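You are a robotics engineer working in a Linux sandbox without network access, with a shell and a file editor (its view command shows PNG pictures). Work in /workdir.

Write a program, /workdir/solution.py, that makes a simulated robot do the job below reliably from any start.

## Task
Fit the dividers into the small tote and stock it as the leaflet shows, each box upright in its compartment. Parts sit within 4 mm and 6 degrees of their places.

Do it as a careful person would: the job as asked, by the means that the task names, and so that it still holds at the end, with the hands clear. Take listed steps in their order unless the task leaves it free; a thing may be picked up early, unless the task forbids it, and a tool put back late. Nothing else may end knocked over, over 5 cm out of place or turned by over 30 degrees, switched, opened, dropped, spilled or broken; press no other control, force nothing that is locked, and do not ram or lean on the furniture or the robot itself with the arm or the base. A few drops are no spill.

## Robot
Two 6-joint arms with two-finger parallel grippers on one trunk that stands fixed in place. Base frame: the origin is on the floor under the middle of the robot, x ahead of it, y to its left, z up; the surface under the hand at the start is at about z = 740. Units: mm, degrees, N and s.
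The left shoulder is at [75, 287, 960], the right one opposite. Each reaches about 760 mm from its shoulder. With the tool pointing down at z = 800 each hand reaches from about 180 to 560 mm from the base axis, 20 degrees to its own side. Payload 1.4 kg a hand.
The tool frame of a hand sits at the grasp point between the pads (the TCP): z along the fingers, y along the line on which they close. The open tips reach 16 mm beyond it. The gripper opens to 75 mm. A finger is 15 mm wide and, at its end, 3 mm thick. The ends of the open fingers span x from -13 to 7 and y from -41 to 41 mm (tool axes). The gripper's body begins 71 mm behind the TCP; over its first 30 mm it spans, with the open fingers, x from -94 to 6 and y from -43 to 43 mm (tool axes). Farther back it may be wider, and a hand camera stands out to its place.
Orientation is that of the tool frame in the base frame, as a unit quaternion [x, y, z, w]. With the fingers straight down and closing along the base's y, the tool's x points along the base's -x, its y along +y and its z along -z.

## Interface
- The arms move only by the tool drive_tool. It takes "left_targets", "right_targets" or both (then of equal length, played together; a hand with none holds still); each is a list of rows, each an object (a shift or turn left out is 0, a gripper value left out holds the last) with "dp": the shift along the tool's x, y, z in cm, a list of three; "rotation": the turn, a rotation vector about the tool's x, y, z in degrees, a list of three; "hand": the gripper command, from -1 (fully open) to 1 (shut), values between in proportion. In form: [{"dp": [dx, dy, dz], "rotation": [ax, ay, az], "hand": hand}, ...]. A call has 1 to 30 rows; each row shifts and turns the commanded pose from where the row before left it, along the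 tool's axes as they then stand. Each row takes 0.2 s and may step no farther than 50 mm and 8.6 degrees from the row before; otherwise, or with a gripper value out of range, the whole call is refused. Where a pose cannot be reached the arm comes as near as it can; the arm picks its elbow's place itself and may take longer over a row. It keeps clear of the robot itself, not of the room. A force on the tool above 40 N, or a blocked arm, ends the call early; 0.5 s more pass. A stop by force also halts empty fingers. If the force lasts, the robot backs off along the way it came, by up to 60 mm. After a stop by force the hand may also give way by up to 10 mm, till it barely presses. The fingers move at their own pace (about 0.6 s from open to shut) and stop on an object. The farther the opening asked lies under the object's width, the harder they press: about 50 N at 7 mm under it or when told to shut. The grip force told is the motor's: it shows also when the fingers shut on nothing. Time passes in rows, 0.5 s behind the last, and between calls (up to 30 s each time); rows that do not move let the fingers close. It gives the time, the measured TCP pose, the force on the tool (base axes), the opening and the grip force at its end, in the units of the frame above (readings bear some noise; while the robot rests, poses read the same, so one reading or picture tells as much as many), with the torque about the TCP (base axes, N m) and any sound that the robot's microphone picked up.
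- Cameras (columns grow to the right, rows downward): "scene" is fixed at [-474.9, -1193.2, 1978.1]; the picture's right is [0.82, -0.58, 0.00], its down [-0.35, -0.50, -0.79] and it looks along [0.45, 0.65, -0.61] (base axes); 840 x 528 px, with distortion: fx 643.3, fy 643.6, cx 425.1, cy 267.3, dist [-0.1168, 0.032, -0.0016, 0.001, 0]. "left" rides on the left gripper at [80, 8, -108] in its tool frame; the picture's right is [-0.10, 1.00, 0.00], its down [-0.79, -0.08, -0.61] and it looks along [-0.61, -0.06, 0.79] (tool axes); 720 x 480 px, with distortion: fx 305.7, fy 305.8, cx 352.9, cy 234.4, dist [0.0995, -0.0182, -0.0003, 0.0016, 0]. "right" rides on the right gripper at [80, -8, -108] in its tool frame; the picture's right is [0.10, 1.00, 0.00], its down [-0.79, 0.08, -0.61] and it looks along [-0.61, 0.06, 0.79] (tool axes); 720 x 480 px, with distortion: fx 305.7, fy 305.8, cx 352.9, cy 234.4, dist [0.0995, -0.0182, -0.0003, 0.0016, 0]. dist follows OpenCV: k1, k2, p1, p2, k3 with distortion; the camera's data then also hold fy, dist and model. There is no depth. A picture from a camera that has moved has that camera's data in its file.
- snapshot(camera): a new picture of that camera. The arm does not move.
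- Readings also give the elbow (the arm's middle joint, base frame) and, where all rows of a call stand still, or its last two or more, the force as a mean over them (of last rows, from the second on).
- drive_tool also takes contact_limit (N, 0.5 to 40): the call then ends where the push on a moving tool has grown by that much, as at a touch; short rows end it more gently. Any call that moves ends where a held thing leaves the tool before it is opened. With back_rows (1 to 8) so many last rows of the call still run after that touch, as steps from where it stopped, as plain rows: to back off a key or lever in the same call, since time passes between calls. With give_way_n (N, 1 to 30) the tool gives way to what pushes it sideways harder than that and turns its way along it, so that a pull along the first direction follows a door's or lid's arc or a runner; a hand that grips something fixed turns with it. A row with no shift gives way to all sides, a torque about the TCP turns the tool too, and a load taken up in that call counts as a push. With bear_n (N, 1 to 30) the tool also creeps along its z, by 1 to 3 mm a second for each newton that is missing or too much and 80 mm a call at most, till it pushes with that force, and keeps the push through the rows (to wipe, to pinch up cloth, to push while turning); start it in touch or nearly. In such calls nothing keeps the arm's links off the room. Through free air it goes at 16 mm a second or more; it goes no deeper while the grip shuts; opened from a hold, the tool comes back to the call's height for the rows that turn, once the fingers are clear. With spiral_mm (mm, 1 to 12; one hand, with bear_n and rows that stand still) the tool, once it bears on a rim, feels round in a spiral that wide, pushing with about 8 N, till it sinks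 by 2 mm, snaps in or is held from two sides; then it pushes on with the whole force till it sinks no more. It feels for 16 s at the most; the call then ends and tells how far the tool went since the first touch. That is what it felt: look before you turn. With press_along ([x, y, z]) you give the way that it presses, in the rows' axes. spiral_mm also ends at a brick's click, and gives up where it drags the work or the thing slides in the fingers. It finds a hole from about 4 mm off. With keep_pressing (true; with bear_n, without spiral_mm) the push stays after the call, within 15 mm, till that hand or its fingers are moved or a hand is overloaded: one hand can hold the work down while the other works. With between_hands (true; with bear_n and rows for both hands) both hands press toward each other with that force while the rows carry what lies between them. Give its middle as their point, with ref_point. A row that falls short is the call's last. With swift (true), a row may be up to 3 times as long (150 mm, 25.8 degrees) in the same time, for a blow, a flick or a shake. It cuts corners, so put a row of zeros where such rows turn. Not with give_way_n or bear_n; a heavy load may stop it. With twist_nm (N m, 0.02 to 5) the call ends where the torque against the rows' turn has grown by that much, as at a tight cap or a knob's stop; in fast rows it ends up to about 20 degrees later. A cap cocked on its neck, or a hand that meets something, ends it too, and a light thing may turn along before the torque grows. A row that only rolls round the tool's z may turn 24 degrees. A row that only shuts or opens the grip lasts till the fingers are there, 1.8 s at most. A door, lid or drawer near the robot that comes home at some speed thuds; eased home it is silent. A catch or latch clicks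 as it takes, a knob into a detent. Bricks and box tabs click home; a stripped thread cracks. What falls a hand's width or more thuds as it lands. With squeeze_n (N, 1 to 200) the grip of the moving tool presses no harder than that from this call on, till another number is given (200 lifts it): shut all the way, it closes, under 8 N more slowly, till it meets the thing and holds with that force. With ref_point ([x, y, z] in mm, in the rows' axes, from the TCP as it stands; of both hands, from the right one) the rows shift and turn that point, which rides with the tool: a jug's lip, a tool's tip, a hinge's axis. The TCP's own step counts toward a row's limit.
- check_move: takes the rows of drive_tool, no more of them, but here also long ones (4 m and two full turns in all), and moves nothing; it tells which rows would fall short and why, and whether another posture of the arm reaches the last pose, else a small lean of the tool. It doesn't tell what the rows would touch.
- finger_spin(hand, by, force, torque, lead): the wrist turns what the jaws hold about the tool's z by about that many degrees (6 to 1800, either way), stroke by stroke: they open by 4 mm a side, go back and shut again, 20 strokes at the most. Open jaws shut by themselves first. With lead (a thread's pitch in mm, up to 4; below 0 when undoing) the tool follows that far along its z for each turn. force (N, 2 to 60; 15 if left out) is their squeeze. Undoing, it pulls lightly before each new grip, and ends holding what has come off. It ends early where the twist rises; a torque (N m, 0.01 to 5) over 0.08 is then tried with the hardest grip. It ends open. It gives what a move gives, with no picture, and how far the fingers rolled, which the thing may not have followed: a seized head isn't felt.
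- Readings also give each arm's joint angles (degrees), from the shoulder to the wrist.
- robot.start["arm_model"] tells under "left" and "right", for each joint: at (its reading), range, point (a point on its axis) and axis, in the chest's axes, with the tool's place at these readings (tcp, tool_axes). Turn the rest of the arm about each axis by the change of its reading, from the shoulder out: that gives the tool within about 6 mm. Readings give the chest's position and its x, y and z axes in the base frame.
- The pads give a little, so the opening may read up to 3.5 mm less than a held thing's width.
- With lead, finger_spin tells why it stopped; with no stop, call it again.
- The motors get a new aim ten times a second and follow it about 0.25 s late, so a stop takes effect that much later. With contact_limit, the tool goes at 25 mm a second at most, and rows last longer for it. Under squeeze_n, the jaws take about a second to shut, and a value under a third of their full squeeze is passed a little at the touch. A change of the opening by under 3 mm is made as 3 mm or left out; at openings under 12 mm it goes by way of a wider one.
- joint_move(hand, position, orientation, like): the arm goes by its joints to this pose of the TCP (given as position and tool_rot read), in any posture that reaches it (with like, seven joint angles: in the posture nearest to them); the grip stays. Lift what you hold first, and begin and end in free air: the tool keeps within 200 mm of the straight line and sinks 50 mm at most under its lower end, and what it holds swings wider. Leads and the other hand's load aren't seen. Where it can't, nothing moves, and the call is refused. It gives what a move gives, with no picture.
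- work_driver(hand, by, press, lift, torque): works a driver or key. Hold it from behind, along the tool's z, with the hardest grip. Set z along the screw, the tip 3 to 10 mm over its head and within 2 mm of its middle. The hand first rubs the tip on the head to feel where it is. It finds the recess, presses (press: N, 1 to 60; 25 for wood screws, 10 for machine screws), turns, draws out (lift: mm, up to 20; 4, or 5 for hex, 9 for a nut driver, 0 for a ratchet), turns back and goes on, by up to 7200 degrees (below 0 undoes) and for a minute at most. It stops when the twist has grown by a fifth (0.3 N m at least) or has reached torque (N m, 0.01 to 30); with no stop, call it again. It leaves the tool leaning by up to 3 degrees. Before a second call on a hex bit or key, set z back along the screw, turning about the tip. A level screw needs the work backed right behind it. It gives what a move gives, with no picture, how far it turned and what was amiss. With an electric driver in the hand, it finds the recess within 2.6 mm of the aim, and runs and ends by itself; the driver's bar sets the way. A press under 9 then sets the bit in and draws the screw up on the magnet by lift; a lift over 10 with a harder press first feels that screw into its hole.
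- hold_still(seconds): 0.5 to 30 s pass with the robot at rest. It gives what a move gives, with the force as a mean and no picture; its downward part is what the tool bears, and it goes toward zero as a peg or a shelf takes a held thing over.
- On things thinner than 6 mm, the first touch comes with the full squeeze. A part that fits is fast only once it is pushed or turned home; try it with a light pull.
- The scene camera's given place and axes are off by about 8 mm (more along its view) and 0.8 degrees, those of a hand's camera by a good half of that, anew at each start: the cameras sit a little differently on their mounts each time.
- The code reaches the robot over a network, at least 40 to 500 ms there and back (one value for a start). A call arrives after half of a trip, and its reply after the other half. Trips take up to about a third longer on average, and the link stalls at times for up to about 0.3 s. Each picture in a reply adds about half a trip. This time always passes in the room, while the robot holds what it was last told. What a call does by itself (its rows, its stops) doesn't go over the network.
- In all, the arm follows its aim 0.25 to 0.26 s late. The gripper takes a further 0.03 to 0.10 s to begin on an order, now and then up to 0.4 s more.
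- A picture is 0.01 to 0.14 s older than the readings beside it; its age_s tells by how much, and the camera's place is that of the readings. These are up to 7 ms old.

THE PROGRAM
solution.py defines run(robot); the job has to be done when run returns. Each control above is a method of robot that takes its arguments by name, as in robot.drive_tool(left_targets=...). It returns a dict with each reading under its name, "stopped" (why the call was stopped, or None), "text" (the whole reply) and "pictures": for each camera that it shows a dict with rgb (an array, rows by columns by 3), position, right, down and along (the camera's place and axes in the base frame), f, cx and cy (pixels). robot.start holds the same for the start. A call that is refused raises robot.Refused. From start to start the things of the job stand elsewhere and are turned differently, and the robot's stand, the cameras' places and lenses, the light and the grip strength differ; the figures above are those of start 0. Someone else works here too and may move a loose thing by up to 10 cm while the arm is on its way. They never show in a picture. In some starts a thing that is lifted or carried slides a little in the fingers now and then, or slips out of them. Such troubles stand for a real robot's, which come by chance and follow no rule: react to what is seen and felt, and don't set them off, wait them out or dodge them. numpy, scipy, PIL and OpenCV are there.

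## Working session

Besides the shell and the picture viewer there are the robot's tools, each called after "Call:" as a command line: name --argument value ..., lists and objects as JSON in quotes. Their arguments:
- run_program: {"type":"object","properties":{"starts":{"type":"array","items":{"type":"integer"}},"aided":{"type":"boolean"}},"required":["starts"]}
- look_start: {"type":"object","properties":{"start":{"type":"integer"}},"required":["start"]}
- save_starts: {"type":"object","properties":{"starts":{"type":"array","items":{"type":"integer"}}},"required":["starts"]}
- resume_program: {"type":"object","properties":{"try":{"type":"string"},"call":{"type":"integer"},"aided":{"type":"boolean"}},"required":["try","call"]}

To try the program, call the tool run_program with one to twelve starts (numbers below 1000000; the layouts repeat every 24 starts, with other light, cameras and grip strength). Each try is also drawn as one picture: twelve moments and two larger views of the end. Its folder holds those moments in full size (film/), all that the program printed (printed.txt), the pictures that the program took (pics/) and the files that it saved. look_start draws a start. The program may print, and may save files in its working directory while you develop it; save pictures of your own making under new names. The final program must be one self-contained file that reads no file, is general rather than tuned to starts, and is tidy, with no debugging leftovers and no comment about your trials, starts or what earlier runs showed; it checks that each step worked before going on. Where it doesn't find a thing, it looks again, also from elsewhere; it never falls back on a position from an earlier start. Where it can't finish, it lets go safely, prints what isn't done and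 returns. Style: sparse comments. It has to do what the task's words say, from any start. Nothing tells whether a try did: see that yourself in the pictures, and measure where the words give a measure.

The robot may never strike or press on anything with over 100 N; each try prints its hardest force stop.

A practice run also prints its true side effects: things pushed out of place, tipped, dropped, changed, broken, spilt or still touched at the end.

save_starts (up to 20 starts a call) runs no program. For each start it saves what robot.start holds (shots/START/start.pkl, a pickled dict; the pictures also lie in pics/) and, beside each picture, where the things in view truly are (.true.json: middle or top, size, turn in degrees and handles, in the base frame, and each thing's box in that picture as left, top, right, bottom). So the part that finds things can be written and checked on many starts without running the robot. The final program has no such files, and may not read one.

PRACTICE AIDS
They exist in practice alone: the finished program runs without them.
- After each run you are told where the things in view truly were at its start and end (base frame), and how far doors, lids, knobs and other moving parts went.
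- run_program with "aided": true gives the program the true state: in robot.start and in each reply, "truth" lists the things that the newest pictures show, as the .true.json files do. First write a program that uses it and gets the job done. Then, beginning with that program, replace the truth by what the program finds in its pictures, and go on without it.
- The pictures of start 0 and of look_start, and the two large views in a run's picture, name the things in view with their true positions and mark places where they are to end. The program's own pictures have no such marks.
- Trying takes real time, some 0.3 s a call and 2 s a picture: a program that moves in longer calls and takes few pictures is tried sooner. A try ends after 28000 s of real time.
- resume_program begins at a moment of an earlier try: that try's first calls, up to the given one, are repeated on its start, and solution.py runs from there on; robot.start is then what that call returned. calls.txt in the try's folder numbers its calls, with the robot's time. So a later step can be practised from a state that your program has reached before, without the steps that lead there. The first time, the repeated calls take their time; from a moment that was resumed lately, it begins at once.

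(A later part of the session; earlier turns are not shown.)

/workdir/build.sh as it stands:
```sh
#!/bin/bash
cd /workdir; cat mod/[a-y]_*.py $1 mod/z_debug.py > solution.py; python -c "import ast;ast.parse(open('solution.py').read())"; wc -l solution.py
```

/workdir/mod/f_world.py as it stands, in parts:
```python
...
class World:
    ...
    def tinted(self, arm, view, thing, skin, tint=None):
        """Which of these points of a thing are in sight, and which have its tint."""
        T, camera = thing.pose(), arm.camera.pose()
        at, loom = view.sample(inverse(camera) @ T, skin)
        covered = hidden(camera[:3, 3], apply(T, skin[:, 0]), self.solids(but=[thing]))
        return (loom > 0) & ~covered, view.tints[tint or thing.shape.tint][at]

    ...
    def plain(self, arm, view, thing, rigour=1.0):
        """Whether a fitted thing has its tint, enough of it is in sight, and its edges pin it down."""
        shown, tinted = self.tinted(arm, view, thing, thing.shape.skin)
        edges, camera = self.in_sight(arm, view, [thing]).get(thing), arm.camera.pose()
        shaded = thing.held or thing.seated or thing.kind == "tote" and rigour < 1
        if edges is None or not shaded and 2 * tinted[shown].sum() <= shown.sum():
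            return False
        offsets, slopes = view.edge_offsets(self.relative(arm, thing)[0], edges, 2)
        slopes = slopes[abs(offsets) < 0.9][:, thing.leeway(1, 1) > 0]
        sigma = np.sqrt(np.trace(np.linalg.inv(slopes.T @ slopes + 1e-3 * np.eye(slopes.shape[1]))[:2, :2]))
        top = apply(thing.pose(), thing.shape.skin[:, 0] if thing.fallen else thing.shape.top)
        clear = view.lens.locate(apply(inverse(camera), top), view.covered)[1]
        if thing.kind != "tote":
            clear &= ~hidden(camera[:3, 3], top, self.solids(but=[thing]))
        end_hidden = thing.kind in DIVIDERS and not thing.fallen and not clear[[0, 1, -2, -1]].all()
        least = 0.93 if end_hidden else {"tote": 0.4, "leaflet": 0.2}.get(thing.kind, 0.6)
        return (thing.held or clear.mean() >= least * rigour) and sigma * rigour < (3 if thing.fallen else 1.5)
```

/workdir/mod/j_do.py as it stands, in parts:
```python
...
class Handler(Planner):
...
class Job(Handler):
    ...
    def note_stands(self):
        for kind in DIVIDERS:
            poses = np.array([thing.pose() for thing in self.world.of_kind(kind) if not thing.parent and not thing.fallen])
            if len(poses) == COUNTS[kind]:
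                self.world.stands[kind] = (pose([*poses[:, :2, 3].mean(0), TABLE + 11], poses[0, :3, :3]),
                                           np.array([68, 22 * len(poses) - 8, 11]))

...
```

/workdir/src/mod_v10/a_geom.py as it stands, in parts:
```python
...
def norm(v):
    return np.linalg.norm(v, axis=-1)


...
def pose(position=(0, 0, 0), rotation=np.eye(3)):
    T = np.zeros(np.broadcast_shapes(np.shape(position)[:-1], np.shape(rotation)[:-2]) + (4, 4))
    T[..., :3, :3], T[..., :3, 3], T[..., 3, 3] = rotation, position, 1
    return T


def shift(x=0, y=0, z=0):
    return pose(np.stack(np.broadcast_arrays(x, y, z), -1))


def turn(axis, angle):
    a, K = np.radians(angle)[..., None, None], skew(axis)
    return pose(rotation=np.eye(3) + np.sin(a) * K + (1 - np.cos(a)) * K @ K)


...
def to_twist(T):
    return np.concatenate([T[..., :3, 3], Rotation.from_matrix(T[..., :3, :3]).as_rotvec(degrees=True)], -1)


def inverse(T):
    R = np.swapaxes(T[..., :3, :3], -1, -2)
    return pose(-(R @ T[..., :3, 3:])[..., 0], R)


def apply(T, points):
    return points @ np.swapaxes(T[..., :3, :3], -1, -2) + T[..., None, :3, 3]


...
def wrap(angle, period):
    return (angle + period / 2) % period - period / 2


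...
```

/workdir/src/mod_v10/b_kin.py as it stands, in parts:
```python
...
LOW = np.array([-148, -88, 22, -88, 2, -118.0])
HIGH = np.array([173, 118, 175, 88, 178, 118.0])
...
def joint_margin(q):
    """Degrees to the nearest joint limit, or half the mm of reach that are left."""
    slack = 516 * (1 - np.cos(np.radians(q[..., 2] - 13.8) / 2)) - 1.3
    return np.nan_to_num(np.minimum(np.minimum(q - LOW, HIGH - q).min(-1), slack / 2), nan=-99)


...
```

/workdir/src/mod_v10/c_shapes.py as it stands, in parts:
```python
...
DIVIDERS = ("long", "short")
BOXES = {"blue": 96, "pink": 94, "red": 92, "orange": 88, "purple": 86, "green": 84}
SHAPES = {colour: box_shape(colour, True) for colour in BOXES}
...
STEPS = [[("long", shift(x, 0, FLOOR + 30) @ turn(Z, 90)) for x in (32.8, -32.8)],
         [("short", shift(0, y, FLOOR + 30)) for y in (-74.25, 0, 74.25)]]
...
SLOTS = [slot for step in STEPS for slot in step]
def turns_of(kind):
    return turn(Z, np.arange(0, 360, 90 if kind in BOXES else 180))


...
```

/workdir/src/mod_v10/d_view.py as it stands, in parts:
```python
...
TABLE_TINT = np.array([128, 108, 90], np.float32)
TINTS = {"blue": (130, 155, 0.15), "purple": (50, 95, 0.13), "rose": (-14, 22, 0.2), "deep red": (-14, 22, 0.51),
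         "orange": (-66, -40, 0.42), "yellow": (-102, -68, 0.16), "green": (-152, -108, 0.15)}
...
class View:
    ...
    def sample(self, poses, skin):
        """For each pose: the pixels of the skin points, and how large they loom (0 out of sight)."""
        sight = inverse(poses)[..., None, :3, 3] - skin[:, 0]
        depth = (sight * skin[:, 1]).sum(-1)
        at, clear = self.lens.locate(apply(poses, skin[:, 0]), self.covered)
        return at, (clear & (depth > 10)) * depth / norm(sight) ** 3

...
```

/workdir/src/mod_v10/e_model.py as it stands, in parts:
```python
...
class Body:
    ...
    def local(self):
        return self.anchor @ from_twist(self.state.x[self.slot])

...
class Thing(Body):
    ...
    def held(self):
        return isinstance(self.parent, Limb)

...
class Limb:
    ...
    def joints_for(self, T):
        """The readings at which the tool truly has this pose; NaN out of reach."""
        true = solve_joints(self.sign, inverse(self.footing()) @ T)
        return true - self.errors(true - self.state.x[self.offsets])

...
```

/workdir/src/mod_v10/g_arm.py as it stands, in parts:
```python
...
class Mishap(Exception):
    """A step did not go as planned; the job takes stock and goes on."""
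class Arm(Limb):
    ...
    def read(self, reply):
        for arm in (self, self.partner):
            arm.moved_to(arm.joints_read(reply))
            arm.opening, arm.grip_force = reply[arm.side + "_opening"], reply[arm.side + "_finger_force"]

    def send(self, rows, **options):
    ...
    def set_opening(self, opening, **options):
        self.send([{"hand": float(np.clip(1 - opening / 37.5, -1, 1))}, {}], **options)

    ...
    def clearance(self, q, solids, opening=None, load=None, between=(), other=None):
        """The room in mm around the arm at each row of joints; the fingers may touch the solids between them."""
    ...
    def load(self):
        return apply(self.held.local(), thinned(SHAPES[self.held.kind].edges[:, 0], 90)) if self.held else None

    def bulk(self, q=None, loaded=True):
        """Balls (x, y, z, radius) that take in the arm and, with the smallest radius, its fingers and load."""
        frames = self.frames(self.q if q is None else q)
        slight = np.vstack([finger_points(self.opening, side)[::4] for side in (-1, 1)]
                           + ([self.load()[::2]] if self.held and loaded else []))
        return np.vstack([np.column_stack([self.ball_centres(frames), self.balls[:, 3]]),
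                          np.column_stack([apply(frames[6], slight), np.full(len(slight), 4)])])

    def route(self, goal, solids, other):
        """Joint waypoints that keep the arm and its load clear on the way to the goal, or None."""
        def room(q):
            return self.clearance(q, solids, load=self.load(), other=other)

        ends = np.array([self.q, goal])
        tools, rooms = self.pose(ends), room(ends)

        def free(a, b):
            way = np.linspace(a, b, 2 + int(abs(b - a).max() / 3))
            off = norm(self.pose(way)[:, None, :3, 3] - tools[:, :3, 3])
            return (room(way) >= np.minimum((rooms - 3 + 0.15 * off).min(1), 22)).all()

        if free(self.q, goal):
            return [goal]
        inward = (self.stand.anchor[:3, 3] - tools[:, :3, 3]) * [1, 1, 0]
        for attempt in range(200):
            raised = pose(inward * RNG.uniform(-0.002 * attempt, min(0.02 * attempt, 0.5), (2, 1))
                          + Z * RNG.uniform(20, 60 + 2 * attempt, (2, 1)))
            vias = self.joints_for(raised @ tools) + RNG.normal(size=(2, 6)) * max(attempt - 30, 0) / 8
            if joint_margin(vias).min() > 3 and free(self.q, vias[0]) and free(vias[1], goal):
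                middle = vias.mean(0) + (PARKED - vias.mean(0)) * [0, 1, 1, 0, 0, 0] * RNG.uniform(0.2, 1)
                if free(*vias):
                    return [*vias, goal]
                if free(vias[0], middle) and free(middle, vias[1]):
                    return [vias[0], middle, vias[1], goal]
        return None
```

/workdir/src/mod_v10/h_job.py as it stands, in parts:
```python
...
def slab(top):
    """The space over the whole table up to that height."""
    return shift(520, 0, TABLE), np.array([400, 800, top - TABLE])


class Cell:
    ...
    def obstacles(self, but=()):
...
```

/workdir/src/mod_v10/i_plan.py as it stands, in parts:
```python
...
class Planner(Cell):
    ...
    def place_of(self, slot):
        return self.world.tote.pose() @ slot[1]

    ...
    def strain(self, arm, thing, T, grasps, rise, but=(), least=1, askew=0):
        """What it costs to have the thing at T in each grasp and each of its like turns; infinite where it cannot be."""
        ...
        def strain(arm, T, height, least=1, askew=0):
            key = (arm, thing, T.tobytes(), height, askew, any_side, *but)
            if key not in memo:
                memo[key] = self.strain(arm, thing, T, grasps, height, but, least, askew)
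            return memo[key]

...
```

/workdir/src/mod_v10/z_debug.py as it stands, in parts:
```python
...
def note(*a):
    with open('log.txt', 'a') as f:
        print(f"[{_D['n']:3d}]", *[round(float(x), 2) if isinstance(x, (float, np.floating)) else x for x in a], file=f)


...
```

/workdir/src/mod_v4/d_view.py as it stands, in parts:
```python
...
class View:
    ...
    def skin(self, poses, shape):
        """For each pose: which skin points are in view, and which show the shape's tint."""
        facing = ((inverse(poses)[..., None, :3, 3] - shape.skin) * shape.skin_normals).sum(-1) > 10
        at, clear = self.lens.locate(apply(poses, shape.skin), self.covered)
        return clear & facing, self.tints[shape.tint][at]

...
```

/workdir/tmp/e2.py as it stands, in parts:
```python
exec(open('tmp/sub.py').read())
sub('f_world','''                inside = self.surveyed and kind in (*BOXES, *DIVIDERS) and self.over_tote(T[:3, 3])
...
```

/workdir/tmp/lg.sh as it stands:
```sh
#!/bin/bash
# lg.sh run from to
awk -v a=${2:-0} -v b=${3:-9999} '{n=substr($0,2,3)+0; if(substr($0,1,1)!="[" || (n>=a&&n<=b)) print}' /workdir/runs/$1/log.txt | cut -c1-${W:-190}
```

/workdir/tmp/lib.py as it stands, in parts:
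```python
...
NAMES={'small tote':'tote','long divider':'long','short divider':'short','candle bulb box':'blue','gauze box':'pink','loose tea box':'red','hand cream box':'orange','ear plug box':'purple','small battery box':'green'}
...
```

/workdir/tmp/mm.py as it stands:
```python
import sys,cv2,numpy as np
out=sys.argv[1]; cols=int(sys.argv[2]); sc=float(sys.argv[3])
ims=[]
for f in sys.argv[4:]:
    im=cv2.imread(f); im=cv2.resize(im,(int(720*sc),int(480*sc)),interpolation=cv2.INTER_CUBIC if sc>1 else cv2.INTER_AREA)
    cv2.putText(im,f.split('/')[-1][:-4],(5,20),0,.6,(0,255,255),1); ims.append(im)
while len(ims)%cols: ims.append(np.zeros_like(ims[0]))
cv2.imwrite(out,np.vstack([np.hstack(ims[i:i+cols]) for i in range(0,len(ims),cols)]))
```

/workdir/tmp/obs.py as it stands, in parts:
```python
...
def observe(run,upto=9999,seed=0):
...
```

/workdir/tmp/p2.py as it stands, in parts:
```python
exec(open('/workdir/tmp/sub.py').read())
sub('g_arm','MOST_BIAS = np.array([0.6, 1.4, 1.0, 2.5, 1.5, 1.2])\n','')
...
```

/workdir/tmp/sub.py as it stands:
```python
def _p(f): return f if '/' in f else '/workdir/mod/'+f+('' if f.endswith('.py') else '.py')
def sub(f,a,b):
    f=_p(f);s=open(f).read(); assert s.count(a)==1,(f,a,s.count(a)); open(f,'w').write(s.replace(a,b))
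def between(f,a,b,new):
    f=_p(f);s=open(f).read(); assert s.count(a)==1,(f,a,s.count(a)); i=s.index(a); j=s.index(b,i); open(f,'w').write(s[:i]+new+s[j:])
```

```bash
cd /workdir && cat > tmp/q.py <<'EOF'
import pickle,sys
d=pickle.load(open('/workdir/runs/025_start171/log.pkl','rb'))
n=2
for name,k,r in d['calls']:
    if name=='snapshot':
        n+=1
        if n>44: break
        for t in r.get('truth',[]):
            if abs(t['centre'][1]+584)<5: print(n,k['camera'],{a:b for a,b in t.items() if 'box' in a or 'pic' in a},[round(x) for x in r['pictures'][k['camera']]['position']])
EOF
python tmp/q.py | head -20;  python tmp/mm.py tmp/m.jpg 3 0.7 runs/025_start171/v0{04,13,19,27,37,43}.jpg
```

```text
3 right {} [282, -102, 1134]
4 right {} [533, -320, 1161]
5 right {} [323, 0, 1131]
6 right {} [293, 13, 1161]
7 left {} [416, 350, 1136]
8 left {} [438, 228, 1149]
9 left {} [534, 404, 1099]
10 left {} [394, -41, 1118]
11 right {} [436, -512, 1160]
12 right {} [410, -438, 1146]
13 right {} [461, -444, 1128]
14 right {} [407, -258, 1172]
15 left {} [416, 251, 1142]
16 left {} [567, 268, 1136]
17 left {} [431, 216, 1099]
18 left {} [548, 407, 1138]
19 right {} [414, -324, 1116]
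20 right {} [290, -67, 1193]
21 right {} [554, -476, 1136]
22 right {} [565, -332, 1093]
```

View /workdir/tmp/m.jpg

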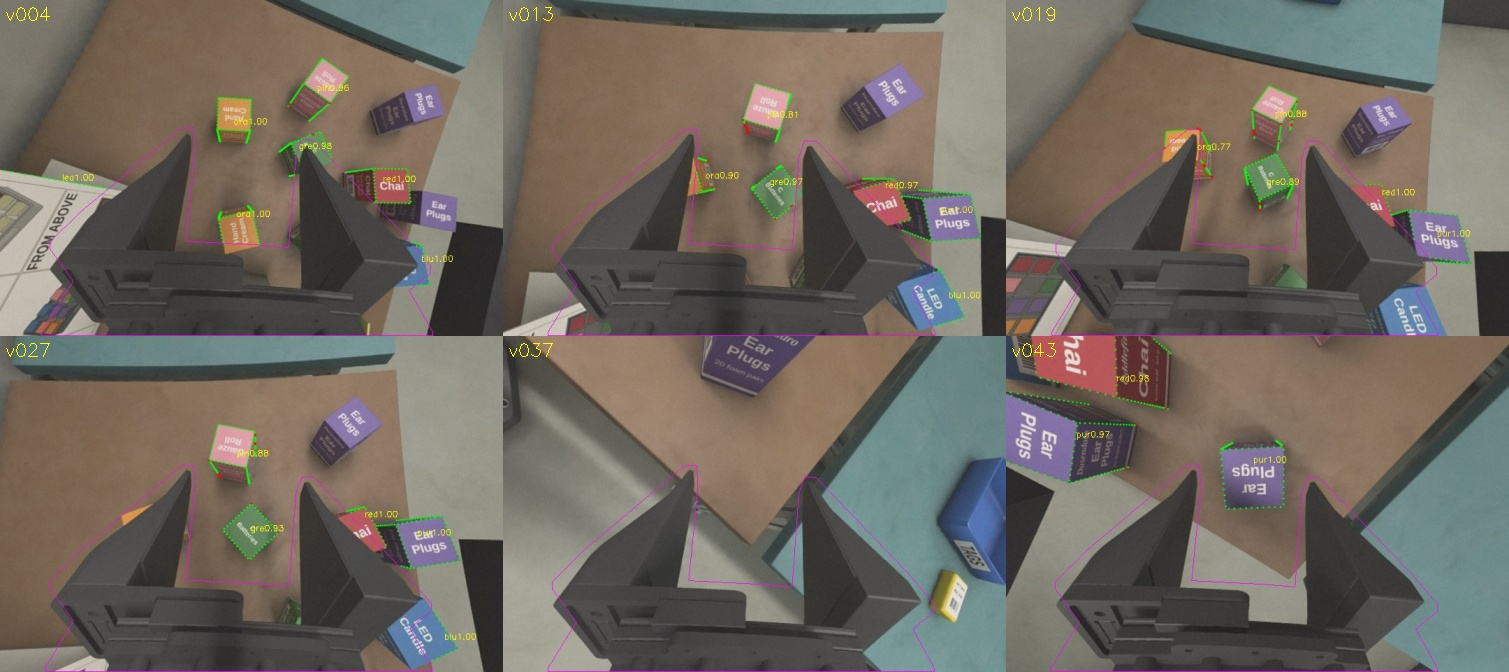

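```bash
cd /workdir && cat > tmp/o2.py <<'EOF'
exec(open('/workdir/tmp/obs.py').read())
for o in observe('025_start171',19):
    if o.n in(4,13,19):
        v=o.arm.view
        print(o.n,np.median(o.arm.table_tints,0),[k[1:] for k in o.w.notes if k[0]=='new' and k[1]=='purple'])
        T=inverse(o.arm.camera.pose())@pose([294,-582,783])@turn(Z,127)
        at,loom=v.sample(T,SHAPES['purple'].skin)
        soft=cv2.GaussianBlur(v.rgb,(0,0),1.0)[at][loom>0];r,b=np.log(soft[:,0]/soft[:,1]),np.log(soft[:,2]/soft[:,1])
        print(np.degrees(np.arctan2(b,r)).round(),np.hypot(r,b).round(2),v.tints['purple'][at][loom>0].mean())
        cv2.imwrite(f'/workdir/tmp/t{o.n}.png',np.where(v.tints['purple'][...,None],255,np.clip(v.rgb,0,255))[...,::-1].astype(np.uint8))
EOF
python tmp/o2.py
```

```text
4 [143. 124. 108.] [('purple', array([ 301., -581.,  783.]), np.float64(0.93), np.float64(0.88), np.float64(89.0), False), ('purple', array([ 226., -427.,  783.]), np.float64(1.0), np.float64(1.0), np.float64(64.0), False)]
[ 69.  66.  68. -30.  68.  68.  65.  -7.  67.  68.  68.   2.  69.  68.  64. -13. -35. -33. -25.   7. -41. -33. -28. -19. -43. -45. -44. -41. -47. -46. -49. -46.  42.  44.  41.  40.  46.  45.  42.  44.  49.  30.  45.
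  53.  59.  60.  56.  61.] [0.4  0.27 0.4  0.21 0.39 0.36 0.21 0.19 0.37 0.37 0.36 0.18 0.38 0.38 0.35 0.19 0.18 0.16 0.15 0.17 0.19 0.15 0.18 0.17 0.21 0.22 0.24 0.26 0.24 0.24 0.27 0.27 0.25 0.25 0.25 0.21 0.27 0.29 0.24 0.22 0.32 0.2  0.29
 0.32 0.36 0.35 0.36 0.36] 0.3541666666666667
13 [143. 124. 107.] [('purple', array([ 291., -583.,  783.]), np.float64(1.0), np.float64(1.0), np.float64(75.0), False)]
[ 69.  69.  69.  69.  68.  54.  49.  69.  69.  44.  64.  69.  69.  69.  69.  69. -17. -16.  -9. -15.  39.  36.  37.  40.  47.   8.  25.  51.  48.  35.  17.  41.] [0.37 0.38 0.38 0.38 0.37 0.11 0.08 0.39 0.38 0.08 0.19 0.39 0.38 0.37 0.39 0.39 0.15 0.16 0.14 0.14 0.24 0.22 0.21 0.21 0.29 0.14 0.18 0.29 0.3  0.19 0.14 0.21] 0.4375
19 [143. 124. 107.] [('purple', array([ 291., -583.,  783.]), np.float64(0.97), np.float64(0.94), np.float64(89.0), False)]
[ 68.  69.  68.  68.  68.  63.  66.  69.  68.  56.  65.  69.  69.  69.  68.  69.  25.  53.  56.  57.  -3.  27.  56.  64.  -4.  35.  59.  63.  -4.  40.  61.  65. -33.  -3. -16.  -4.  29.  39.  38.  38.  28.  14.  35.
  45.  21.  29.  28.  38.] [0.38 0.41 0.39 0.4  0.39 0.17 0.23 0.41 0.4  0.1  0.19 0.41 0.39 0.38 0.4  0.4  0.16 0.31 0.35 0.34 0.09 0.1  0.28 0.4  0.08 0.1  0.28 0.38 0.08 0.12 0.31 0.37 0.18 0.17 0.15 0.15 0.21 0.24 0.21 0.2  0.25 0.17 0.23
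 0.28 0.22 0.19 0.17 0.17] 0.5
```

```bash
cd /workdir && cat > tmp/e3.py <<'EOF'
exec(open('tmp/sub.py').read())
sub('d_view','"purple": (50, 95, 0.13)','"purple": (36, 95, 0.13)')
sub('f_world','''        if edges is None or not shaded and 2 * tinted[shown].sum() <= shown.sum():
''','''        lit = shown & (thing.shape.skin[:, 1] @ thing.pose()[2, :3] > 0.7)
        if edges is None or not (shaded or 2 * sum(tinted[shown]) > sum(shown) or sum(tinted[lit]) > max(0.65 * sum(lit), 8)):
''')
EOF
python tmp/e3.py; python tmp/o2.py | grep purple; for s in 174 178 185 181; do echo "== $s"; grep -h "MISHAP\|RETRY\|CORRECT\|forget\|STOPPED" runs/025_start$s/log.txt | cut -c1-130; done; for r in runs/02[345]_*; do grep -m1 "MOVE\|DRAG" $r/log.txt | cut -c1-5; done | tr -d '[] ' | tr '\n' ' '
```

```text
4 [143. 124. 108.] [('purple', array([ 301., -581.,  783.]), np.float64(0.93), np.float64(0.88), np.float64(89.0), False), ('purple', array([ 301., -581.,  783.]), np.float64(0.93), np.float64(0.88), np.float64(89.0), True), ('purple', array([ 226., -427.,  783.]), np.float64(1.0), np.float64(1.0), np.float64(64.0), False), ('purple', array([ 226., -427.,  783.]), np.float64(1.0), np.float64(1.0), np.float64(64.0), True)]
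== 174
[162] MISHAP the blue box is not where it was
[202]         forget purple [ 239. -326.  783.] 0.04
[203] MISHAP the purple box is not where it was
== 178
[165]         forget blue [270. 240. 788.] 0.09
[166] MISHAP the blue box is not where it was
[191] CORRECT blue 2.25 [ 3.41  0.84 -0.17  0.12  0.02  2.13]
== 185
[ 15] RETRY no free way for the left arm
[ 16] RETRY no free way for the left arm
[ 91]         forget short [390. 300. 776.] 0.04
[188] RETRY out of the right arm's reach
== 181
[ 36] RETRY the long divider does not go into its slots
[240] RETRY the orange box does not go down to its place
12 11 11 11 11 11 10 10 10 12 11 10 11 20 15 12 43 10 13 10 13 13 22 10 
```

```bash
cd /workdir && W=170 tmp/lg.sh 025_start178 168 197 | grep -v "False$\|lettering\|steer" | cut -c1-150; cat > tmp/q.py <<'EOF'
import pickle,sys
run,name,a,b=sys.argv[1],sys.argv[2],int(sys.argv[3]),int(sys.argv[4])
d=pickle.load(open(f'/workdir/runs/{run}/log.pkl','rb'))
n=2;last=None
for nm,k,r in d['calls']:
    n+=nm=='snapshot'
    if a<=n<=b and nm=='snapshot':
        s=[([round(x) for x in t['centre']],round(t['yaw']),t.get('tilt')) for t in r.get('truth',[]) if name in t['name']]
        if s!=last: print(n,s)
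        last=s
EOF
python tmp/q.py 025_start178 candle 170 197
```

```text
[168]   see l 1.5 red1.00 lea0.93 sho1.00 sho1.00 sho1.00 gre0.91 blu0.78 ora0.95 lon0.95 tot0.95 lon0.97 ora1.00 blu1.00
[168]         top blue 7 0
[169]   see l 0.9 red1.00 lea0.92 sho1.00 sho1.00 sho0.99 gre0.81 blu0.76 ora0.95 lon0.95 tot0.94 lon0.97 ora1.00 blu0.99
[169]         top blue 7 0
[170]   see l 2.6 red1.00 lea0.93 sho1.00 sho1.00 blu0.81 ora0.91 lon0.90 tot0.95 lon0.98 ora1.00 blu0.97
[170]         top blue 11 5
[170] grip 50.5
[171]   see l 3.4 lea1.00 sho1.00 sho1.00 gre0.97 ora0.93 red0.89 lon0.88 lon0.92 ora0.99 pin0.83 blu*1.00 tot0.93
[171]         top blue 14 3
[172]   see l 1.4 lea1.00 blu0.79 red1.00 pin0.91 blu*1.00 tot0.87
[172]         top blue 17 3
[173]   see l 1.4 lea0.98 sho0.94 blu0.84 lon0.83 pin0.91 blu*1.00 tot0.87
[173]         top blue 19 3
[174]   see l 2.0 lea1.00 sho1.00 sho1.00 blu0.83 lon0.93 pin0.90 blu*1.00 tot0.90
[174]         top blue 22 3
[175]   see l 3.2 lea1.00 sho0.92 sho1.00 blu0.79 lon0.93 pin0.94 blu*1.00 tot0.90
[175]         top blue 22 0
[175] down [-0.18  0.27  3.06  0.02  0.14  0.  ]
[176]   see l 0.8 lea1.00 sho1.00 blu0.79 lon0.94 pin0.88 blu0.98 tot0.90
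[176]         top blue 22 0
[176] SET [-0.23  0.2   0.04 -0.04 -0.06  0.06]
[177]   see r 2.4 lea1.00 sho0.98 sho0.96 sho0.96 gre0.90 blu0.91 ora0.98 red1.00 lon1.00 lon1.00 ora0.97 pin1.00 blu0.88 tot0.97
[177]         top blue 22 0
[178]   see r 1.1 lea1.00 sho1.00 sho1.00 sho1.00 gre1.00 blu0.89 ora0.97 red0.95 lon0.99 ora0.94 pin1.00 blu0.95 tot0.98
[178]         top blue 22 0
[179]   see r 1.2 lea1.00 gre0.84 ora0.95 red0.94 ora0.91 tot0.94
[180]   see r 0.7 lea1.00 gre0.84 blu1.00 ora1.00 red0.95 ora0.89 tot0.97
[180] grip 51.3
[181]   see r 1.5 lea1.00 sho1.00 sho0.97 sho0.97 gre0.95 blu0.88 ora*1.00 red0.97 lon1.00 lon1.00 ora0.98 pin1.00 blu0.90 tot0.96
[181]         top blue 22 0
[182]   see r 2.6 red0.82 lea1.00 ora*1.00 lon1.00 lon1.00 blu0.95 tot0.97
[182]         top blue 22 0
[183]   see r 4.1 red0.87 lea1.00 sho1.00 blu0.73 ora*1.00 lon1.00 lon0.90 blu0.77 tot0.88
[183]         top blue 22 0
[184]   see r 1.8 red0.86 lea1.00 sho1.00 blu0.86 ora*1.00 lon1.00 lon0.88 blu0.82 tot0.91
[184]         top blue 22 0
[185]   see r 2.0 red0.89 lea1.00 sho0.98 blu0.76 ora*1.00 lon1.00 lon0.94 blu0.78 tot0.90
[185]         top blue 22 0
[186]   see r 0.9 red0.78 lea1.00 sho0.97 sho0.95 blu0.43 lon0.96 lon0.89 tot0.89 ora*1.00
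[187]   see r 1.2 red0.83 lea0.97 sho0.92 sho0.94 blu0.30 lon0.96 lon0.85 tot0.85 ora*1.00
[188]   see r 1.6 red0.76 lea1.00 sho0.94 sho0.91 blu0.24 lon0.94 lon0.80 tot0.82 ora*1.00
[188] down [-0.29 -0.46  2.79  0.22 -0.16 -0.03]
[189]   see r 1.2 red0.85 lea1.00 sho1.00 blu0.97 ora0.94 lon0.95 lon1.00 blu0.76 tot0.85
[189]         review blue 0.41 0.1 61 0.76 0.95 [3.  0.4 0.  0.  0.  1.9] True True
[189]         top blue 22 0
[189] SET [-0.36  0.22 -0.1   0.02 -0.04  0.19]
[190]   see l 1.2 red0.78 lea1.00 sho0.33 sho0.94 blu0.80 ora0.68 lon0.89 lon0.79 blu0.96 tot0.82
[190]         top blue 22 0
[191]   see r 2.6 lea1.00 sho0.97 sho0.86 sho0.83 blu0.92 ora1.00 lon0.97 lon0.95 pin0.81 blu0.77 tot0.90
[191]         top blue 28 7
[191] CORRECT blue 2.25 [ 3.41  0.84 -0.17  0.12  0.02  2.13]
[192]   see l 0.7 lea1.00 sho1.00 blu0.82 ora1.00 lon0.95 pin0.82 blu1.00 tot0.91
[192]         top blue 28 0
[193]   see l 0.8 lea1.00 sho1.00 sho1.00 blu0.82 ora1.00 lon0.95 pin0.88 blu0.96 tot0.92
[193]         top blue 28 0
[194]   see l 1.1 lea1.00 blu0.74 ora1.00 lon0.94 pin0.92 blu0.83 tot0.87
[194]         top blue 28 0
[194] grip 50.5
[195]   see l 1.8 lea1.00 sho1.00 blu0.81 ora1.00 lon0.95 pin0.88 blu*1.00 tot0.90
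[195]         top blue 28 0
[195] down [ 0.22 -0.2   2.24 -0.13  0.21  0.18]
[196]   see l 0.8 lea1.00 sho1.00 sho1.00 blu0.85 ora1.00 lon0.94 pin0.93 blu0.88 tot0.91
[196]         top blue 28 0
[196] SET [-0.25  0.14  0.06 -0.03 -0.02  0.02]
[197]   see l 1.3 red0.98 lea1.00 ora0.73 blu0.76 tot0.85
[197]         top blue 28 0
170 [([530, 76, 792], 84, 0), ([330, 207, 788], 162, 0)]
171 [([530, 76, 792], 84, 0), ([329, 209, 899], 162, 0)]
172 [([530, 76, 792], 84, 0), ([536, 149, 899], 174, 1)]
173 [([530, 76, 792], 84, 0), ([539, 150, 864], 175, 0)]
174 [([530, 76, 792], 84, 0), ([539, 150, 839], 174, 0)]
175 [([530, 76, 792], 84, 0), ([538, 150, 795], 174, 0)]
176 [([530, 76, 792], 84, 0), ([538, 150, 792], 174, 0)]
189 [([530, 76, 792], 84, 0), ([541, 150, 792], 177, 0)]
195 [([530, 76, 792], 84, 0), ([538, 150, 794], 174, 0)]
196 [([530, 76, 792], 84, 0), ([538, 150, 792], 174, 0)]
```

```bash
cd /workdir && cat > tmp/fin2.py <<'EOF'
import sys,pickle,re,numpy as np,os
exec(open('/workdir/tmp/lib.py').read().split('def overlay')[0])
from scipy.optimize import least_squares
rows=[]
for run in sys.argv[1:]:
    log=open(f'/workdir/runs/{run}/log.txt').read();c=f'/workdir/runs/{run}/last.pkl'
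    if not os.path.exists(c):
        d=pickle.load(open(f'/workdir/runs/{run}/log.pkl','rb'))
        pickle.dump([r['truth'] for n,k,r in d['calls'] if n=='snapshot' and r.get('truth')][-2:],open(c,'wb'))
    S=pickle.load(open(c,'rb'))
    est=[(m[0],np.array(m[1].split(),float)) for m in re.findall(r'FINAL (\w+) \[(.*?)\]',log)]
    th=list({(t['name'],tuple(t['centre'])):t for s in S for t in s}.values())
    tote=[t for t in th if 'tote' in t['name']][0];y0=wrap(tote['yaw']-90,180);T=pose(tote['centre'])@turn(Z,y0)
    pairs=[]
    for kind,L in SLOTS:
        c=[t for t in th if NAMES.get(t['name'])==kind and norm(apply(inverse(T),np.array([t['centre']]))[0]-L[:3,3])<20]
        e=[v[:3]-L[:3,3] for k,v in est if k==kind and norm(v[:3]-L[:3,3])<20]
        if c and e: pairs.append((kind,L[:3,3],np.array(c[0]['centre']),e[0],c[0]['yaw']))
    def res(v):
        Tv=shift(v[0],v[1],0)@T@turn(Z,v[2]);r=[v[0]/.29,v[1]/.29,v[2]/.29]
        for k,L,c,e,yaw in pairs:
            p=apply(inverse(Tv),c[None])[0]-L
            if k=='long': r+=[p[0]/.5,p[1]/.7,wrap(yaw-y0-v[2],90)/.33]
            if k=='short': r+=[p[0]/.7,p[1]/.5,wrap(yaw-y0-v[2],90)/.5]
        return r
    v=least_squares(res,[0,0,0]).x;Tv=shift(v[0],v[1],0)@T@turn(Z,v[2])
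    for k,L,c,e,yaw in pairs:
        if k in BOXES: rows.append([int(run[-3:]),*L[:2],*(apply(inverse(Tv),c[None])[0]-L)[:2],*e[:2],wrap(yaw-y0-v[2],90)])
A=np.array(rows);t,e=A[:,3:5],A[:,5:7]
print(len(A),'true mean',t.mean(0),'std',t.std(0),'est',e.mean(0),e.std(0),'diff',(t-e).mean(0),(t-e).std(0),'slope',(t*e).sum(0)/(e*e).sum(0))
print('true norm pct',np.percentile(norm(t),[50,90,97,99,100]),'max yaw',abs(A[:,7]).max())
for x in(-65.7,0,65.7): print(x,[(t-e)[(abs(A[:,1]-x)<1)&(abs(A[:,2]-y)<1)].mean(0).round(1).tolist() for y in(111.4,37.1,-37.1,-111.4) if ((abs(A[:,1]-x)<1)&(abs(A[:,2]-y)<1)).any()])
print(A[norm(t)>2.7])
EOF
python tmp/fin2.py $(cd runs; ls -d 02[345]_*)
```

```text
239 true mean [-0.33 -0.01] std [0.98 0.79] est [-0.14 -0.08] [0.89 0.71] diff [-0.2   0.07] [0.5  0.45] slope [0.99 0.91]
true norm pct [0.96 2.06 2.72 2.95 3.14] max yaw 2.958317313822903
-65.7 [[-0.1, 0.1], [0.1, 0.1], [-0.1, 0.1], [0.0, 0.2]]
0 [[-0.2, -0.1], [-0.1, 0.0], [-0.4, 0.2]]
65.7 [[-0.2, -0.0], [-0.2, -0.1], [-0.4, 0.1], [-0.4, 0.2]]
[[ 151.     65.7   111.4     2.4    -1.53    1.9    -0.65    0.06]
 [ 160.     65.7  -111.4    -2.5    -1.49   -1.54   -1.17    0.1 ]
 [ 170.     65.7   -37.1    -2.47    1.91   -1.52    1.85    0.01]
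 [ 181.     65.7    37.1    -2.42   -1.37   -2.32   -0.94    0.04]
 [ 181.    -65.7   111.4    -2.38   -2.05   -1.97   -1.41   -2.96]
 [ 181.     65.7   -37.1    -2.62    0.77   -1.84    0.68   -0.23]
 [ 181.    -65.7   111.4    -2.62   -1.19   -2.12   -0.25   -0.23]
 [ 183.     65.7    37.1    -0.7     2.9    -0.78    2.27    0.  ]]
```

```bash
cd /workdir && W=170 tmp/lg.sh 025_start185 13 19 | grep -v "False$\|lettering" | cut -c1-170;  W=170 tmp/lg.sh 025_start185 183 192 | grep -v " see \|review\|lettering" | cut -c1-170; W=170 tmp/lg.sh 025_start181 230 244 | grep -v " see \|review\|lettering" | cut -c1-170; grep "MOVE" runs/024_start177/log.txt | head -1
```

```text
[ 13]   see l 0.6 lon0.92 lon0.88
[ 13] steer 1.23 [-0.12 -2.21  0.43  0.18  0.14 -0.01]
[ 14]   see l 2.2 lon0.86 lon0.60
[ 14] steer 0.75 [-0.35 -1.35  0.52  0.11  0.14  0.14]
[ 14] grip 2.2
[ 15]   see l 2.1 tot1.00 lon0.89 lon*0.95 blu1.00
[ 15] RETRY no free way for the left arm
[ 16]   see l 1.3 tot1.00 lon0.87 lon*0.98 blu1.00
[ 16] RETRY no free way for the left arm
[ 17]   see l 2.0 tot1.00 lon0.83 lon*0.98 blu1.00
[ 18]   see l 4.2 tot1.00 lea1.00 sho0.81 lon0.65 sho0.81 lon*0.71
[ 18] watch 0.03 [1 1 1 0 0 0 1 1 0 1]
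[ 19]   see r 6.8 gre0.78 ora0.96 red0.86 pur0.59 gre0.95 tot0.99 ora0.81 lea1.00 sho0.67 sho0.61 lon0.92 sho0.61 lon*0.91 pin0.86 blu0.99
[183] SET [ 0.09 -0.69 -0.11  0.02 -0.13 -0.19]
[183] MOVE orange right 15.73 [  0.     0.    35.04   0.   122.     0.  ] [ 610.32 -397.09  783.87   -0.14    0.03   44.25] [499.8  133.27 787.77] False
[186] steer 0.51 [ 1.01  0.91  0.54 -0.1  -0.1  -0.05]
[186] grip 51.4
[187] hold 51.4 [ -0.43   0.29  33.91  -0.03 121.74   0.09] False
[188] hold 51.4 [  0.29   0.27  40.76  -0.2  131.67  -0.3 ] False
[188] RETRY out of the right arm's reach
[189] hold 51.4 [  0.37   0.31  40.86  -0.17 131.78  -0.2 ] False
[190] hold 51.4 [  0.75   0.23  40.82  -0.18 132.03  -0.22] False
[191] steer 0.88 [ 1.99 -0.   -0.56  0.11  0.02  0.13]
[192] steer 0.74 [-1.57 -1.65 -2.65  0.38 -0.54  0.02]
[231] steer 0.27 [ 0.37  0.41 -0.67 -0.01 -0.09 -0.06]
[231] grip 51.3
[232] hold 51.3 [ -0.6    0.16  36.43   0.15 128.84   0.18] False
[233] hold 51.3 [ -0.46   0.14  36.44   0.2  129.01   0.24] False
[234] steer 1.23 [ 3.94 -1.88  1.    0.34  0.48 -0.25]
[235] steer 0.3 [-0.39 -0.06 -0.94  0.06  0.04  0.02]
[236] steer 0.34 [-1.03  0.33 -0.9   0.09 -0.21  0.3 ]
[237] steer 1.2 [-0.16  0.05 -1.74  0.02 -0.08 -0.19]
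[238] steer 2.17 [ 2.14 -0.01 -0.94  0.05  0.15 -0.08]
[239] steer 1.69 [ 2.8  -0.6   1.92  0.26 -0.04 -0.14]
[240] steer 2.79 [ 2.16 -0.78 -1.62  0.15  0.27 -0.17]
[240] RETRY the orange box does not go down to its place
[241] hold 51.3 [ -0.71   0.04  36.56   0.28 128.68   0.32] False
[242] hold 51.3 [ -0.68   0.04  36.53   0.26 128.74   0.32] False
[243] steer 1.3 [-2.32  0.17 -3.33 -0.   -0.06 -0.01]
[244] steer 1.4 [ 4.86 -1.36  0.64  0.25  0.33 -0.22]
[ 11] MOVE long right 1.73 [ -4.     0.    24.15 177.27  -0.    31.26] [301.06 -48.55 776.     0.    -0.   -88.33] [ 530.81 -116.17  773.94] False
```

```bash
cd /workdir && grep MOVE runs/025_start185/log.txt | head -1; cat > tmp/o3.py <<'EOF'
exec(open('/workdir/tmp/obs.py').read())
run,n=sys.argv[1],int(sys.argv[2])
for o in observe(run,n): pass
job,arm=o.job,o.arm;job.note_stands();w=job.world
for a in job.arms: a.aim=a.q
pickle.dump(None,open('/dev/null','wb'))
d=arm.held;print(arm.side,arm.q,to_twist(inverse(d.local())),d.pose()[:3,3])
for slot in SLOTS[:2]:
    g=job.place_of(slot);cost=job.strain(arm,d,g,inverse(d.local())[None],80,least=-2)[0];print(cost)
    for G in g@turns_of('long'):
        q=arm.joints_for(shift(z=96)@G@inverse(d.local()))
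        if joint_margin(q)<0: continue
        solids,other=job.obstacles(),arm.partner.bulk()
        print(q,arm.clearance([arm.q,q],solids,load=arm.load(),other=other),arm.clearance([arm.q,q],[slab(828)],load=arm.load()))
        for k in range(4):
            t=time.time();r=arm.route(q,solids,other);print('  ',None if r is None else np.round(r[:-1]).tolist(),round(time.time()-t,1))
EOF
(python tmp/o3.py 025_start185 15 > tmp/a.txt &); python tmp/o3.py 024_start177 15 | cut -c1-200; sleep 5; cut -c1-200 tmp/a.txt
```

```text
[ 10] MOVE long left 4.39 [  25.      0.     24.15   -0.   -160.     -0.  ] [255.77  44.88 776.     0.01  -0.01 -85.28] [528.63  22.2  774.  ] False
right [ 54.85  43.07  69.3   85.73 100.01 -37.79] [   1.85   -0.09   22.19   -0.14 -159.25    0.05] [309.3  -47.87 879.85]
[ inf 0.37]
[ 9.03 52.31 55.07 71.15 68.15 96.11] [35.   31.16] [20.72 11.88]
   [[48.0, 35.0, 59.0, 85.0, 94.0, -48.0], [8.0, 13.0, 93.0, 74.0, 81.0, 99.0]] 0.7
   [[55.0, 32.0, 77.0, 77.0, 99.0, -36.0], [11.0, 29.0, 85.0, 70.0, 71.0, 83.0]] 0.6
   [[56.0, 34.0, 81.0, 84.0, 100.0, -37.0], [9.0, 48.0, 49.0, 82.0, 68.0, 96.0]] 0.1
   None 0.9
[inf  0.]
[10.35 35.56 84.27 58.29 68.21 97.52] [35.   31.15] [20.72 11.86]
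   [[67.0, -22.0, 99.0, 81.0, 122.0, -51.0], [-21.0, -12.0, 104.0, 76.0, 88.0, 78.0]] 1.0
   [[50.0, 47.0, 47.0, 78.0, 102.0, -35.0], [26.0, 37.0, 34.0, 82.0, 79.0, 103.0]] 1.2
   [[56.0, 29.0, 85.0, 84.0, 100.0, -36.0], [33.0, 4.0, 95.0, 79.0, 84.0, 31.0], [10.0, 33.0, 71.0, 73.0, 68.0, 98.0]] 0.4
   None 1.0
```

```bash
cd /workdir && cut -c1-200 tmp/a.txt; python - <<'EOF'
exec(open('/workdir/tmp/sub.py').read())
sub('g_arm','for attempt in range(200):','for attempt in [*range(200)] * 4:')
EOF
```

```text
(no output)
```

```bash
cd /workdir && python tmp/o3.py 025_start185 15 2>&1| cut -c1-200
```

```text
left [ 61.87  43.75  69.48  84.93  96.64 -25.68] [  25.27    0.02   23.96    0.34 -159.67   -1.67] [249.74  42.41 870.17]
[4.31  inf]
[ 18.09  56.67  45.99  72.83  69.46 103.41] [35.   31.19] [11.13 11.92]
   [[60.0, 3.0, 70.0, 80.0, 100.0, -38.0], [-0.0, 7.0, 100.0, 53.0, 61.0, 95.0]] 0.6
   None 3.4
   [[71.0, 14.0, 78.0, 76.0, 101.0, -46.0], [10.0, 16.0, 85.0, 45.0, 70.0, 90.0]] 0.7
   [[48.0, 35.0, 70.0, 78.0, 121.0, -38.0], [6.0, 20.0, 75.0, 68.0, 70.0, 83.0]] 0.6
[ 0. inf]
[ 20.37  38.2   78.87  57.67  69.62 105.82] [35.   31.18] [11.13 11.94]
   [[43.0, -26.0, 70.0, 77.0, 80.0, -37.0], [13.0, 28.0, 55.0, 60.0, 58.0, 101.0]] 2.4
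   [[71.0, 8.0, 80.0, 85.0, 98.0, -22.0], [6.0, 5.0, 70.0, 83.0, 94.0, 104.0]] 1.6
   [[36.0, 36.0, 59.0, 77.0, 128.0, -59.0], [-9.0, 23.0, 67.0, 60.0, 67.0, 101.0]] 2.8
   [[47.0, 8.0, 73.0, 75.0, 84.0, -42.0], [5.0, -7.0, 88.0, 77.0, 77.0, 103.0]] 1.7
```

```bash
cd /workdir && python - <<'EOF'
exec(open('/workdir/tmp/sub.py').read())
sub('g_arm','''max(attempt - 30, 0) / 8
''','''max(attempt - 30, 0) / 8
            vias = np.clip(vias, LOW + 4, HIGH - 4)
''')
sub('g_arm','for attempt in [*range(200)] * 4:','for attempt in [*range(200)] * 2:')
EOF
(python tmp/o3.py 025_start185 15 > tmp/a.txt 2>&1 &); python tmp/o3.py 024_start177 15 | cut -c1-200; sleep 25; cut -c1-200 tmp/a.txt
```

```text
right [ 54.85  43.07  69.3   85.73 100.01 -37.79] [   1.85   -0.09   22.19   -0.14 -159.25    0.05] [309.3  -47.87 879.85]
[ inf 0.37]
[ 9.03 52.31 55.07 71.15 68.15 96.11] [35.   31.16] [20.72 11.88]
   [[55.0, 42.0, 61.0, 84.0, 100.0, -38.0], [9.0, 52.0, 46.0, 80.0, 68.0, 96.0]] 0.1
   [[55.0, 42.0, 60.0, 84.0, 100.0, -38.0], [9.0, 52.0, 47.0, 79.0, 68.0, 96.0]] 0.1
   [[55.0, 42.0, 58.0, 84.0, 100.0, -38.0], [9.0, 52.0, 51.0, 76.0, 68.0, 96.0]] 0.1
   [[55.0, 42.0, 63.0, 84.0, 100.0, -38.0], [9.0, 53.0, 40.0, 84.0, 68.0, 96.0]] 0.1
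[inf  0.]
[10.35 35.56 84.27 58.29 68.21 97.52] [35.   31.15] [20.72 11.86]
   [[55.0, 42.0, 64.0, 84.0, 100.0, -38.0], [10.0, 33.0, 77.0, 67.0, 68.0, 98.0]] 0.1
   [[55.0, 42.0, 60.0, 84.0, 100.0, -38.0], [10.0, 33.0, 76.0, 69.0, 68.0, 98.0]] 0.1
   [[55.0, 42.0, 64.0, 84.0, 100.0, -38.0], [10.0, 34.0, 78.0, 67.0, 68.0, 98.0]] 0.1
   [[55.0, 42.0, 63.0, 84.0, 100.0, -38.0], [10.0, 33.0, 78.0, 67.0, 68.0, 98.0]] 0.1
```

```bash
cd /workdir && cut -c1-200 tmp/a.txt | head -8; for f in runs/0[12]*_*/log.txt; do awk -v f=$f '/ MOVE | CORRECT /{k=$0; sub(/^\[ *[0-9]+\] /,"",k); split(k,a," "); kind=a[2]} /STOPPED.*left the tool|has slipped/{if (last!=$1 $2) printf "%s:%s ", substr(f,6,12), kind; last=$1 $2}' $f; done; echo; grep -h "review tote.*True$" runs/02*_*/log.txt | awk -F'[][]' '{split($4,a," "); if (a[1]*a[1]+a[2]*a[2]>50) print}' | cut -c1-140
```

```text
014_start0/l:long 016_start4/l:orange 016_start9/l:short 016_start9/l:short 016_start9/l:short 016_start9/l:short 016_start9/l:short 016_start9/l:short 019_start115:red 021_start133:green 021_start134:orange 023_start148:orange 023_start169:red 024_start179:red 024_start180:orange 024_start180:green 025_start171:orange 
[ 32]         review tote 0.56 0.04 167 0.81 0.62 [-10.3  -0.2   0.    0.    0.   -0.5] True True
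[ 34]         review tote 0.56 0.5 164 0.94 0.93 [ 7.4 -0.2  0.   0.   0.   0.2] True True
[  2]         review tote 0.15 0.04 98 0.87 0.8 [ 2.9 13.3  0.   0.   0.  -1.3] True True
[ 17]         review tote 0.54 0.5 77 0.99 0.98 [-4.4  5.6  0.   0.   0.   0.6] True True
[ 83]         review tote 0.57 0.0 68 0.97 0.96 [-9.1 -2.3  0.   0.   0.   0.6] True True
[ 84]         review tote 0.31 0.21 262 1.0 1.0 [ 8.1 -0.1  0.   0.   0.  -0.3] True True
```

```bash
cd /workdir && ls -t tmp/*.py | head -40 | tr '\n' ' '; grep -l "drop" tmp/*.py src/*.py; echo; grep -h "MISHAP\|RETRY" runs/016_start9/log.txt | head -8 | cut -c1-120; grep -h -B3 -A8 "slipped\|left the tool" runs/014_start0/log.txt | cut -c1-150 | head -30
```

```text
tmp/o3.py tmp/fin2.py tmp/q.py tmp/e3.py tmp/o2.py tmp/e2.py tmp/ins.py tmp/t5_9.py tmp/lib9.py tmp/o1.py tmp/e1.py tmp/fin.py tmp/ed.py tmp/sh2.py tmp/wb2.py tmp/wb.py tmp/sh1.py tmp/hd5.py tmp/hd4.py tmp/hd3.py tmp/hd2.py tmp/hd1.py tmp/rim2.py tmp/rim1.py tmp/rel2.py tmp/rel.py tmp/ob4.py tmp/c3.py tmp/t5.py tmp/obs.py tmp/p2.py tmp/ob3.py tmp/p1.py tmp/id3.py tmp/x_ident.py tmp/id2.py tmp/sc.py tmp/ob2.py tmp/far2.py tmp/far.py 
[ 77] RETRY the short divider has slipped
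[ 81] RETRY the short divider has slipped
[ 84] RETRY the short divider has slipped
[ 84] MISHAP the short divider has slipped
[ 87] RETRY the short divider has slipped
[ 90] RETRY the short divider has slipped
[ 93] RETRY the short divider has slipped
[ 93] MISHAP the short divider has slipped
[ 91] grip 2.1
[ 92]   see r 0.5 tot0.90 lon0.97 sho0.70 sho0.89 sho0.95 blu0.99 red0.91 lon*0.68
[ 92] hold 3.1 [ 17.96   2.39  23.07  -0.4  170.43   0.31]
[ 92] STOPPED stopped in row 1 (right hand): the held thing left the tool; the commanded pose is now the measured one
[ 92] RETRY right arm: stopped in row 1 (right hand): the held thing left the tool; the commanded pose is now the measured one
[ 92] MISHAP right arm: stopped in row 1 (right hand): the held thing left the tool; the commanded pose is now the measured one
[ 93]   see r 0.6 tot0.93 lon0.97 sho0.73 sho0.94 sho0.94 blu0.98 red0.92
[ 93]         review red 0.13 0.0 62 0.92 0.87 [ 1.5  4.7  0.   0.   0.  -3.9] True
[ 94]   see r 0.5 tot0.85 lon0.96 sho0.84 sho0.00 blu0.93 gre1.00 sho0.81 red1.00 red0.86
[ 95]   see r 0.8 ora0.86 ora0.99 pin0.86 tot0.92 lon0.99 gre0.90 pur0.94 gre1.00 red0.87 lea1.00 blu0.78
[ 95]         review tote 0.69 0.26 192 0.92 0.81 [ 0.4 -2.9  0.   0.   0.  -0.1] True
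[ 96]   see r 0.6 pin0.56 tot1.00 lon0.98 sho0.95 sho0.75 sho0.79 blu0.85 red0.83 lea1.00 blu0.96
[ 96]         review blue 0.68 0.0 34 0.85 0.72 [ 1.8 -1.9  0.   0.   0.  -0.5] True
[ 97]   see r 0.3 ora0.91 ora0.81 pin0.79 tot1.00 gre0.84 pur0.96 pur0.85 gre0.98 lea1.00 blu0.71
```

```bash
cd /workdir && rm -rf src/mod_v11 && cp -r mod src/mod_v11 && cat > tmp/x_drop.py <<'EOF'

# ---- test only: lets one divider go on purpose, to exercise the recovery
del STEPS[2:]
_T = dict(done=False)


def _fumble(job, arm, when):
    mode = int(abs(job.robot.start["left_position"][0]) * 10) % 6
    kind, moment = (("long", "short")[mode % 2], ("hoist", "way", "over")[mode // 2])
    if not _T["done"] and arm.held and arm.held.kind == kind and when == moment:
        _T["done"] = True
        note("TESTDROP", kind, moment, arm.held.pose()[:3, 3])
        print("TESTDROP", kind, moment)
        with contextlib.suppress(Mishap):
            arm.send([{"hand": 0.3}, {}, {}, {}, {}])
        arm.set_opening(0)
        raise Mishap("test drop")


_hoist, _watch, _drive = Handler.hoist, Handler.watch, Arm.drive


def _hoist2(self, arm):
    _T["job"] = self
    _hoist(self, arm)
    _fumble(self, arm, "hoist")


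def _watch2(self, arm, place):
    _fumble(self, arm, "over")
    _watch(self, arm, place)


def _drive2(self, waypoints, speed=40, **options):
    if speed == 28 and not _T["done"] and "job" in _T and self.held.kind in DIVIDERS:
        path = [self.aim, *waypoints]
        k = (len(path) - 1) // 2
        _drive(self, [*path[1:k + 1], (path[k] + path[k + 1]) / 2], speed)
        _fumble(_T["job"], self, "way")
        waypoints = path[k + 1:]
    _drive(self, waypoints, speed, **options)


Handler.hoist, Handler.watch, Arm.drive = _hoist2, _watch2, _drive2
EOF
./build.sh tmp/x_drop.py; python - <<'EOF'
import pickle
for s in range(24):
    print(s,int(abs(pickle.load(open(f'/workdir/shots/{s}/start.pkl','rb'))['left_position'][0])*10)%6,end='; ')
EOF
ls shots | tr '\n' ' '
```

```text
2437 solution.py
0 4; 1 2; 2 1; 3 5; 4 1; 5 2; 6 3; 7 1; 8 0; 9 0; 10 2; 11 3; 12 2; 13 0; 14 3; 15 0; 16 2; 17 5; 18 5; 19 2; 20 0; 21 4; 22 4; 23 2; 0 1 10 11 12 13 14 15 16 17 18 19 2 20 21 22 23 3 4 5 6 7 8 9 
```

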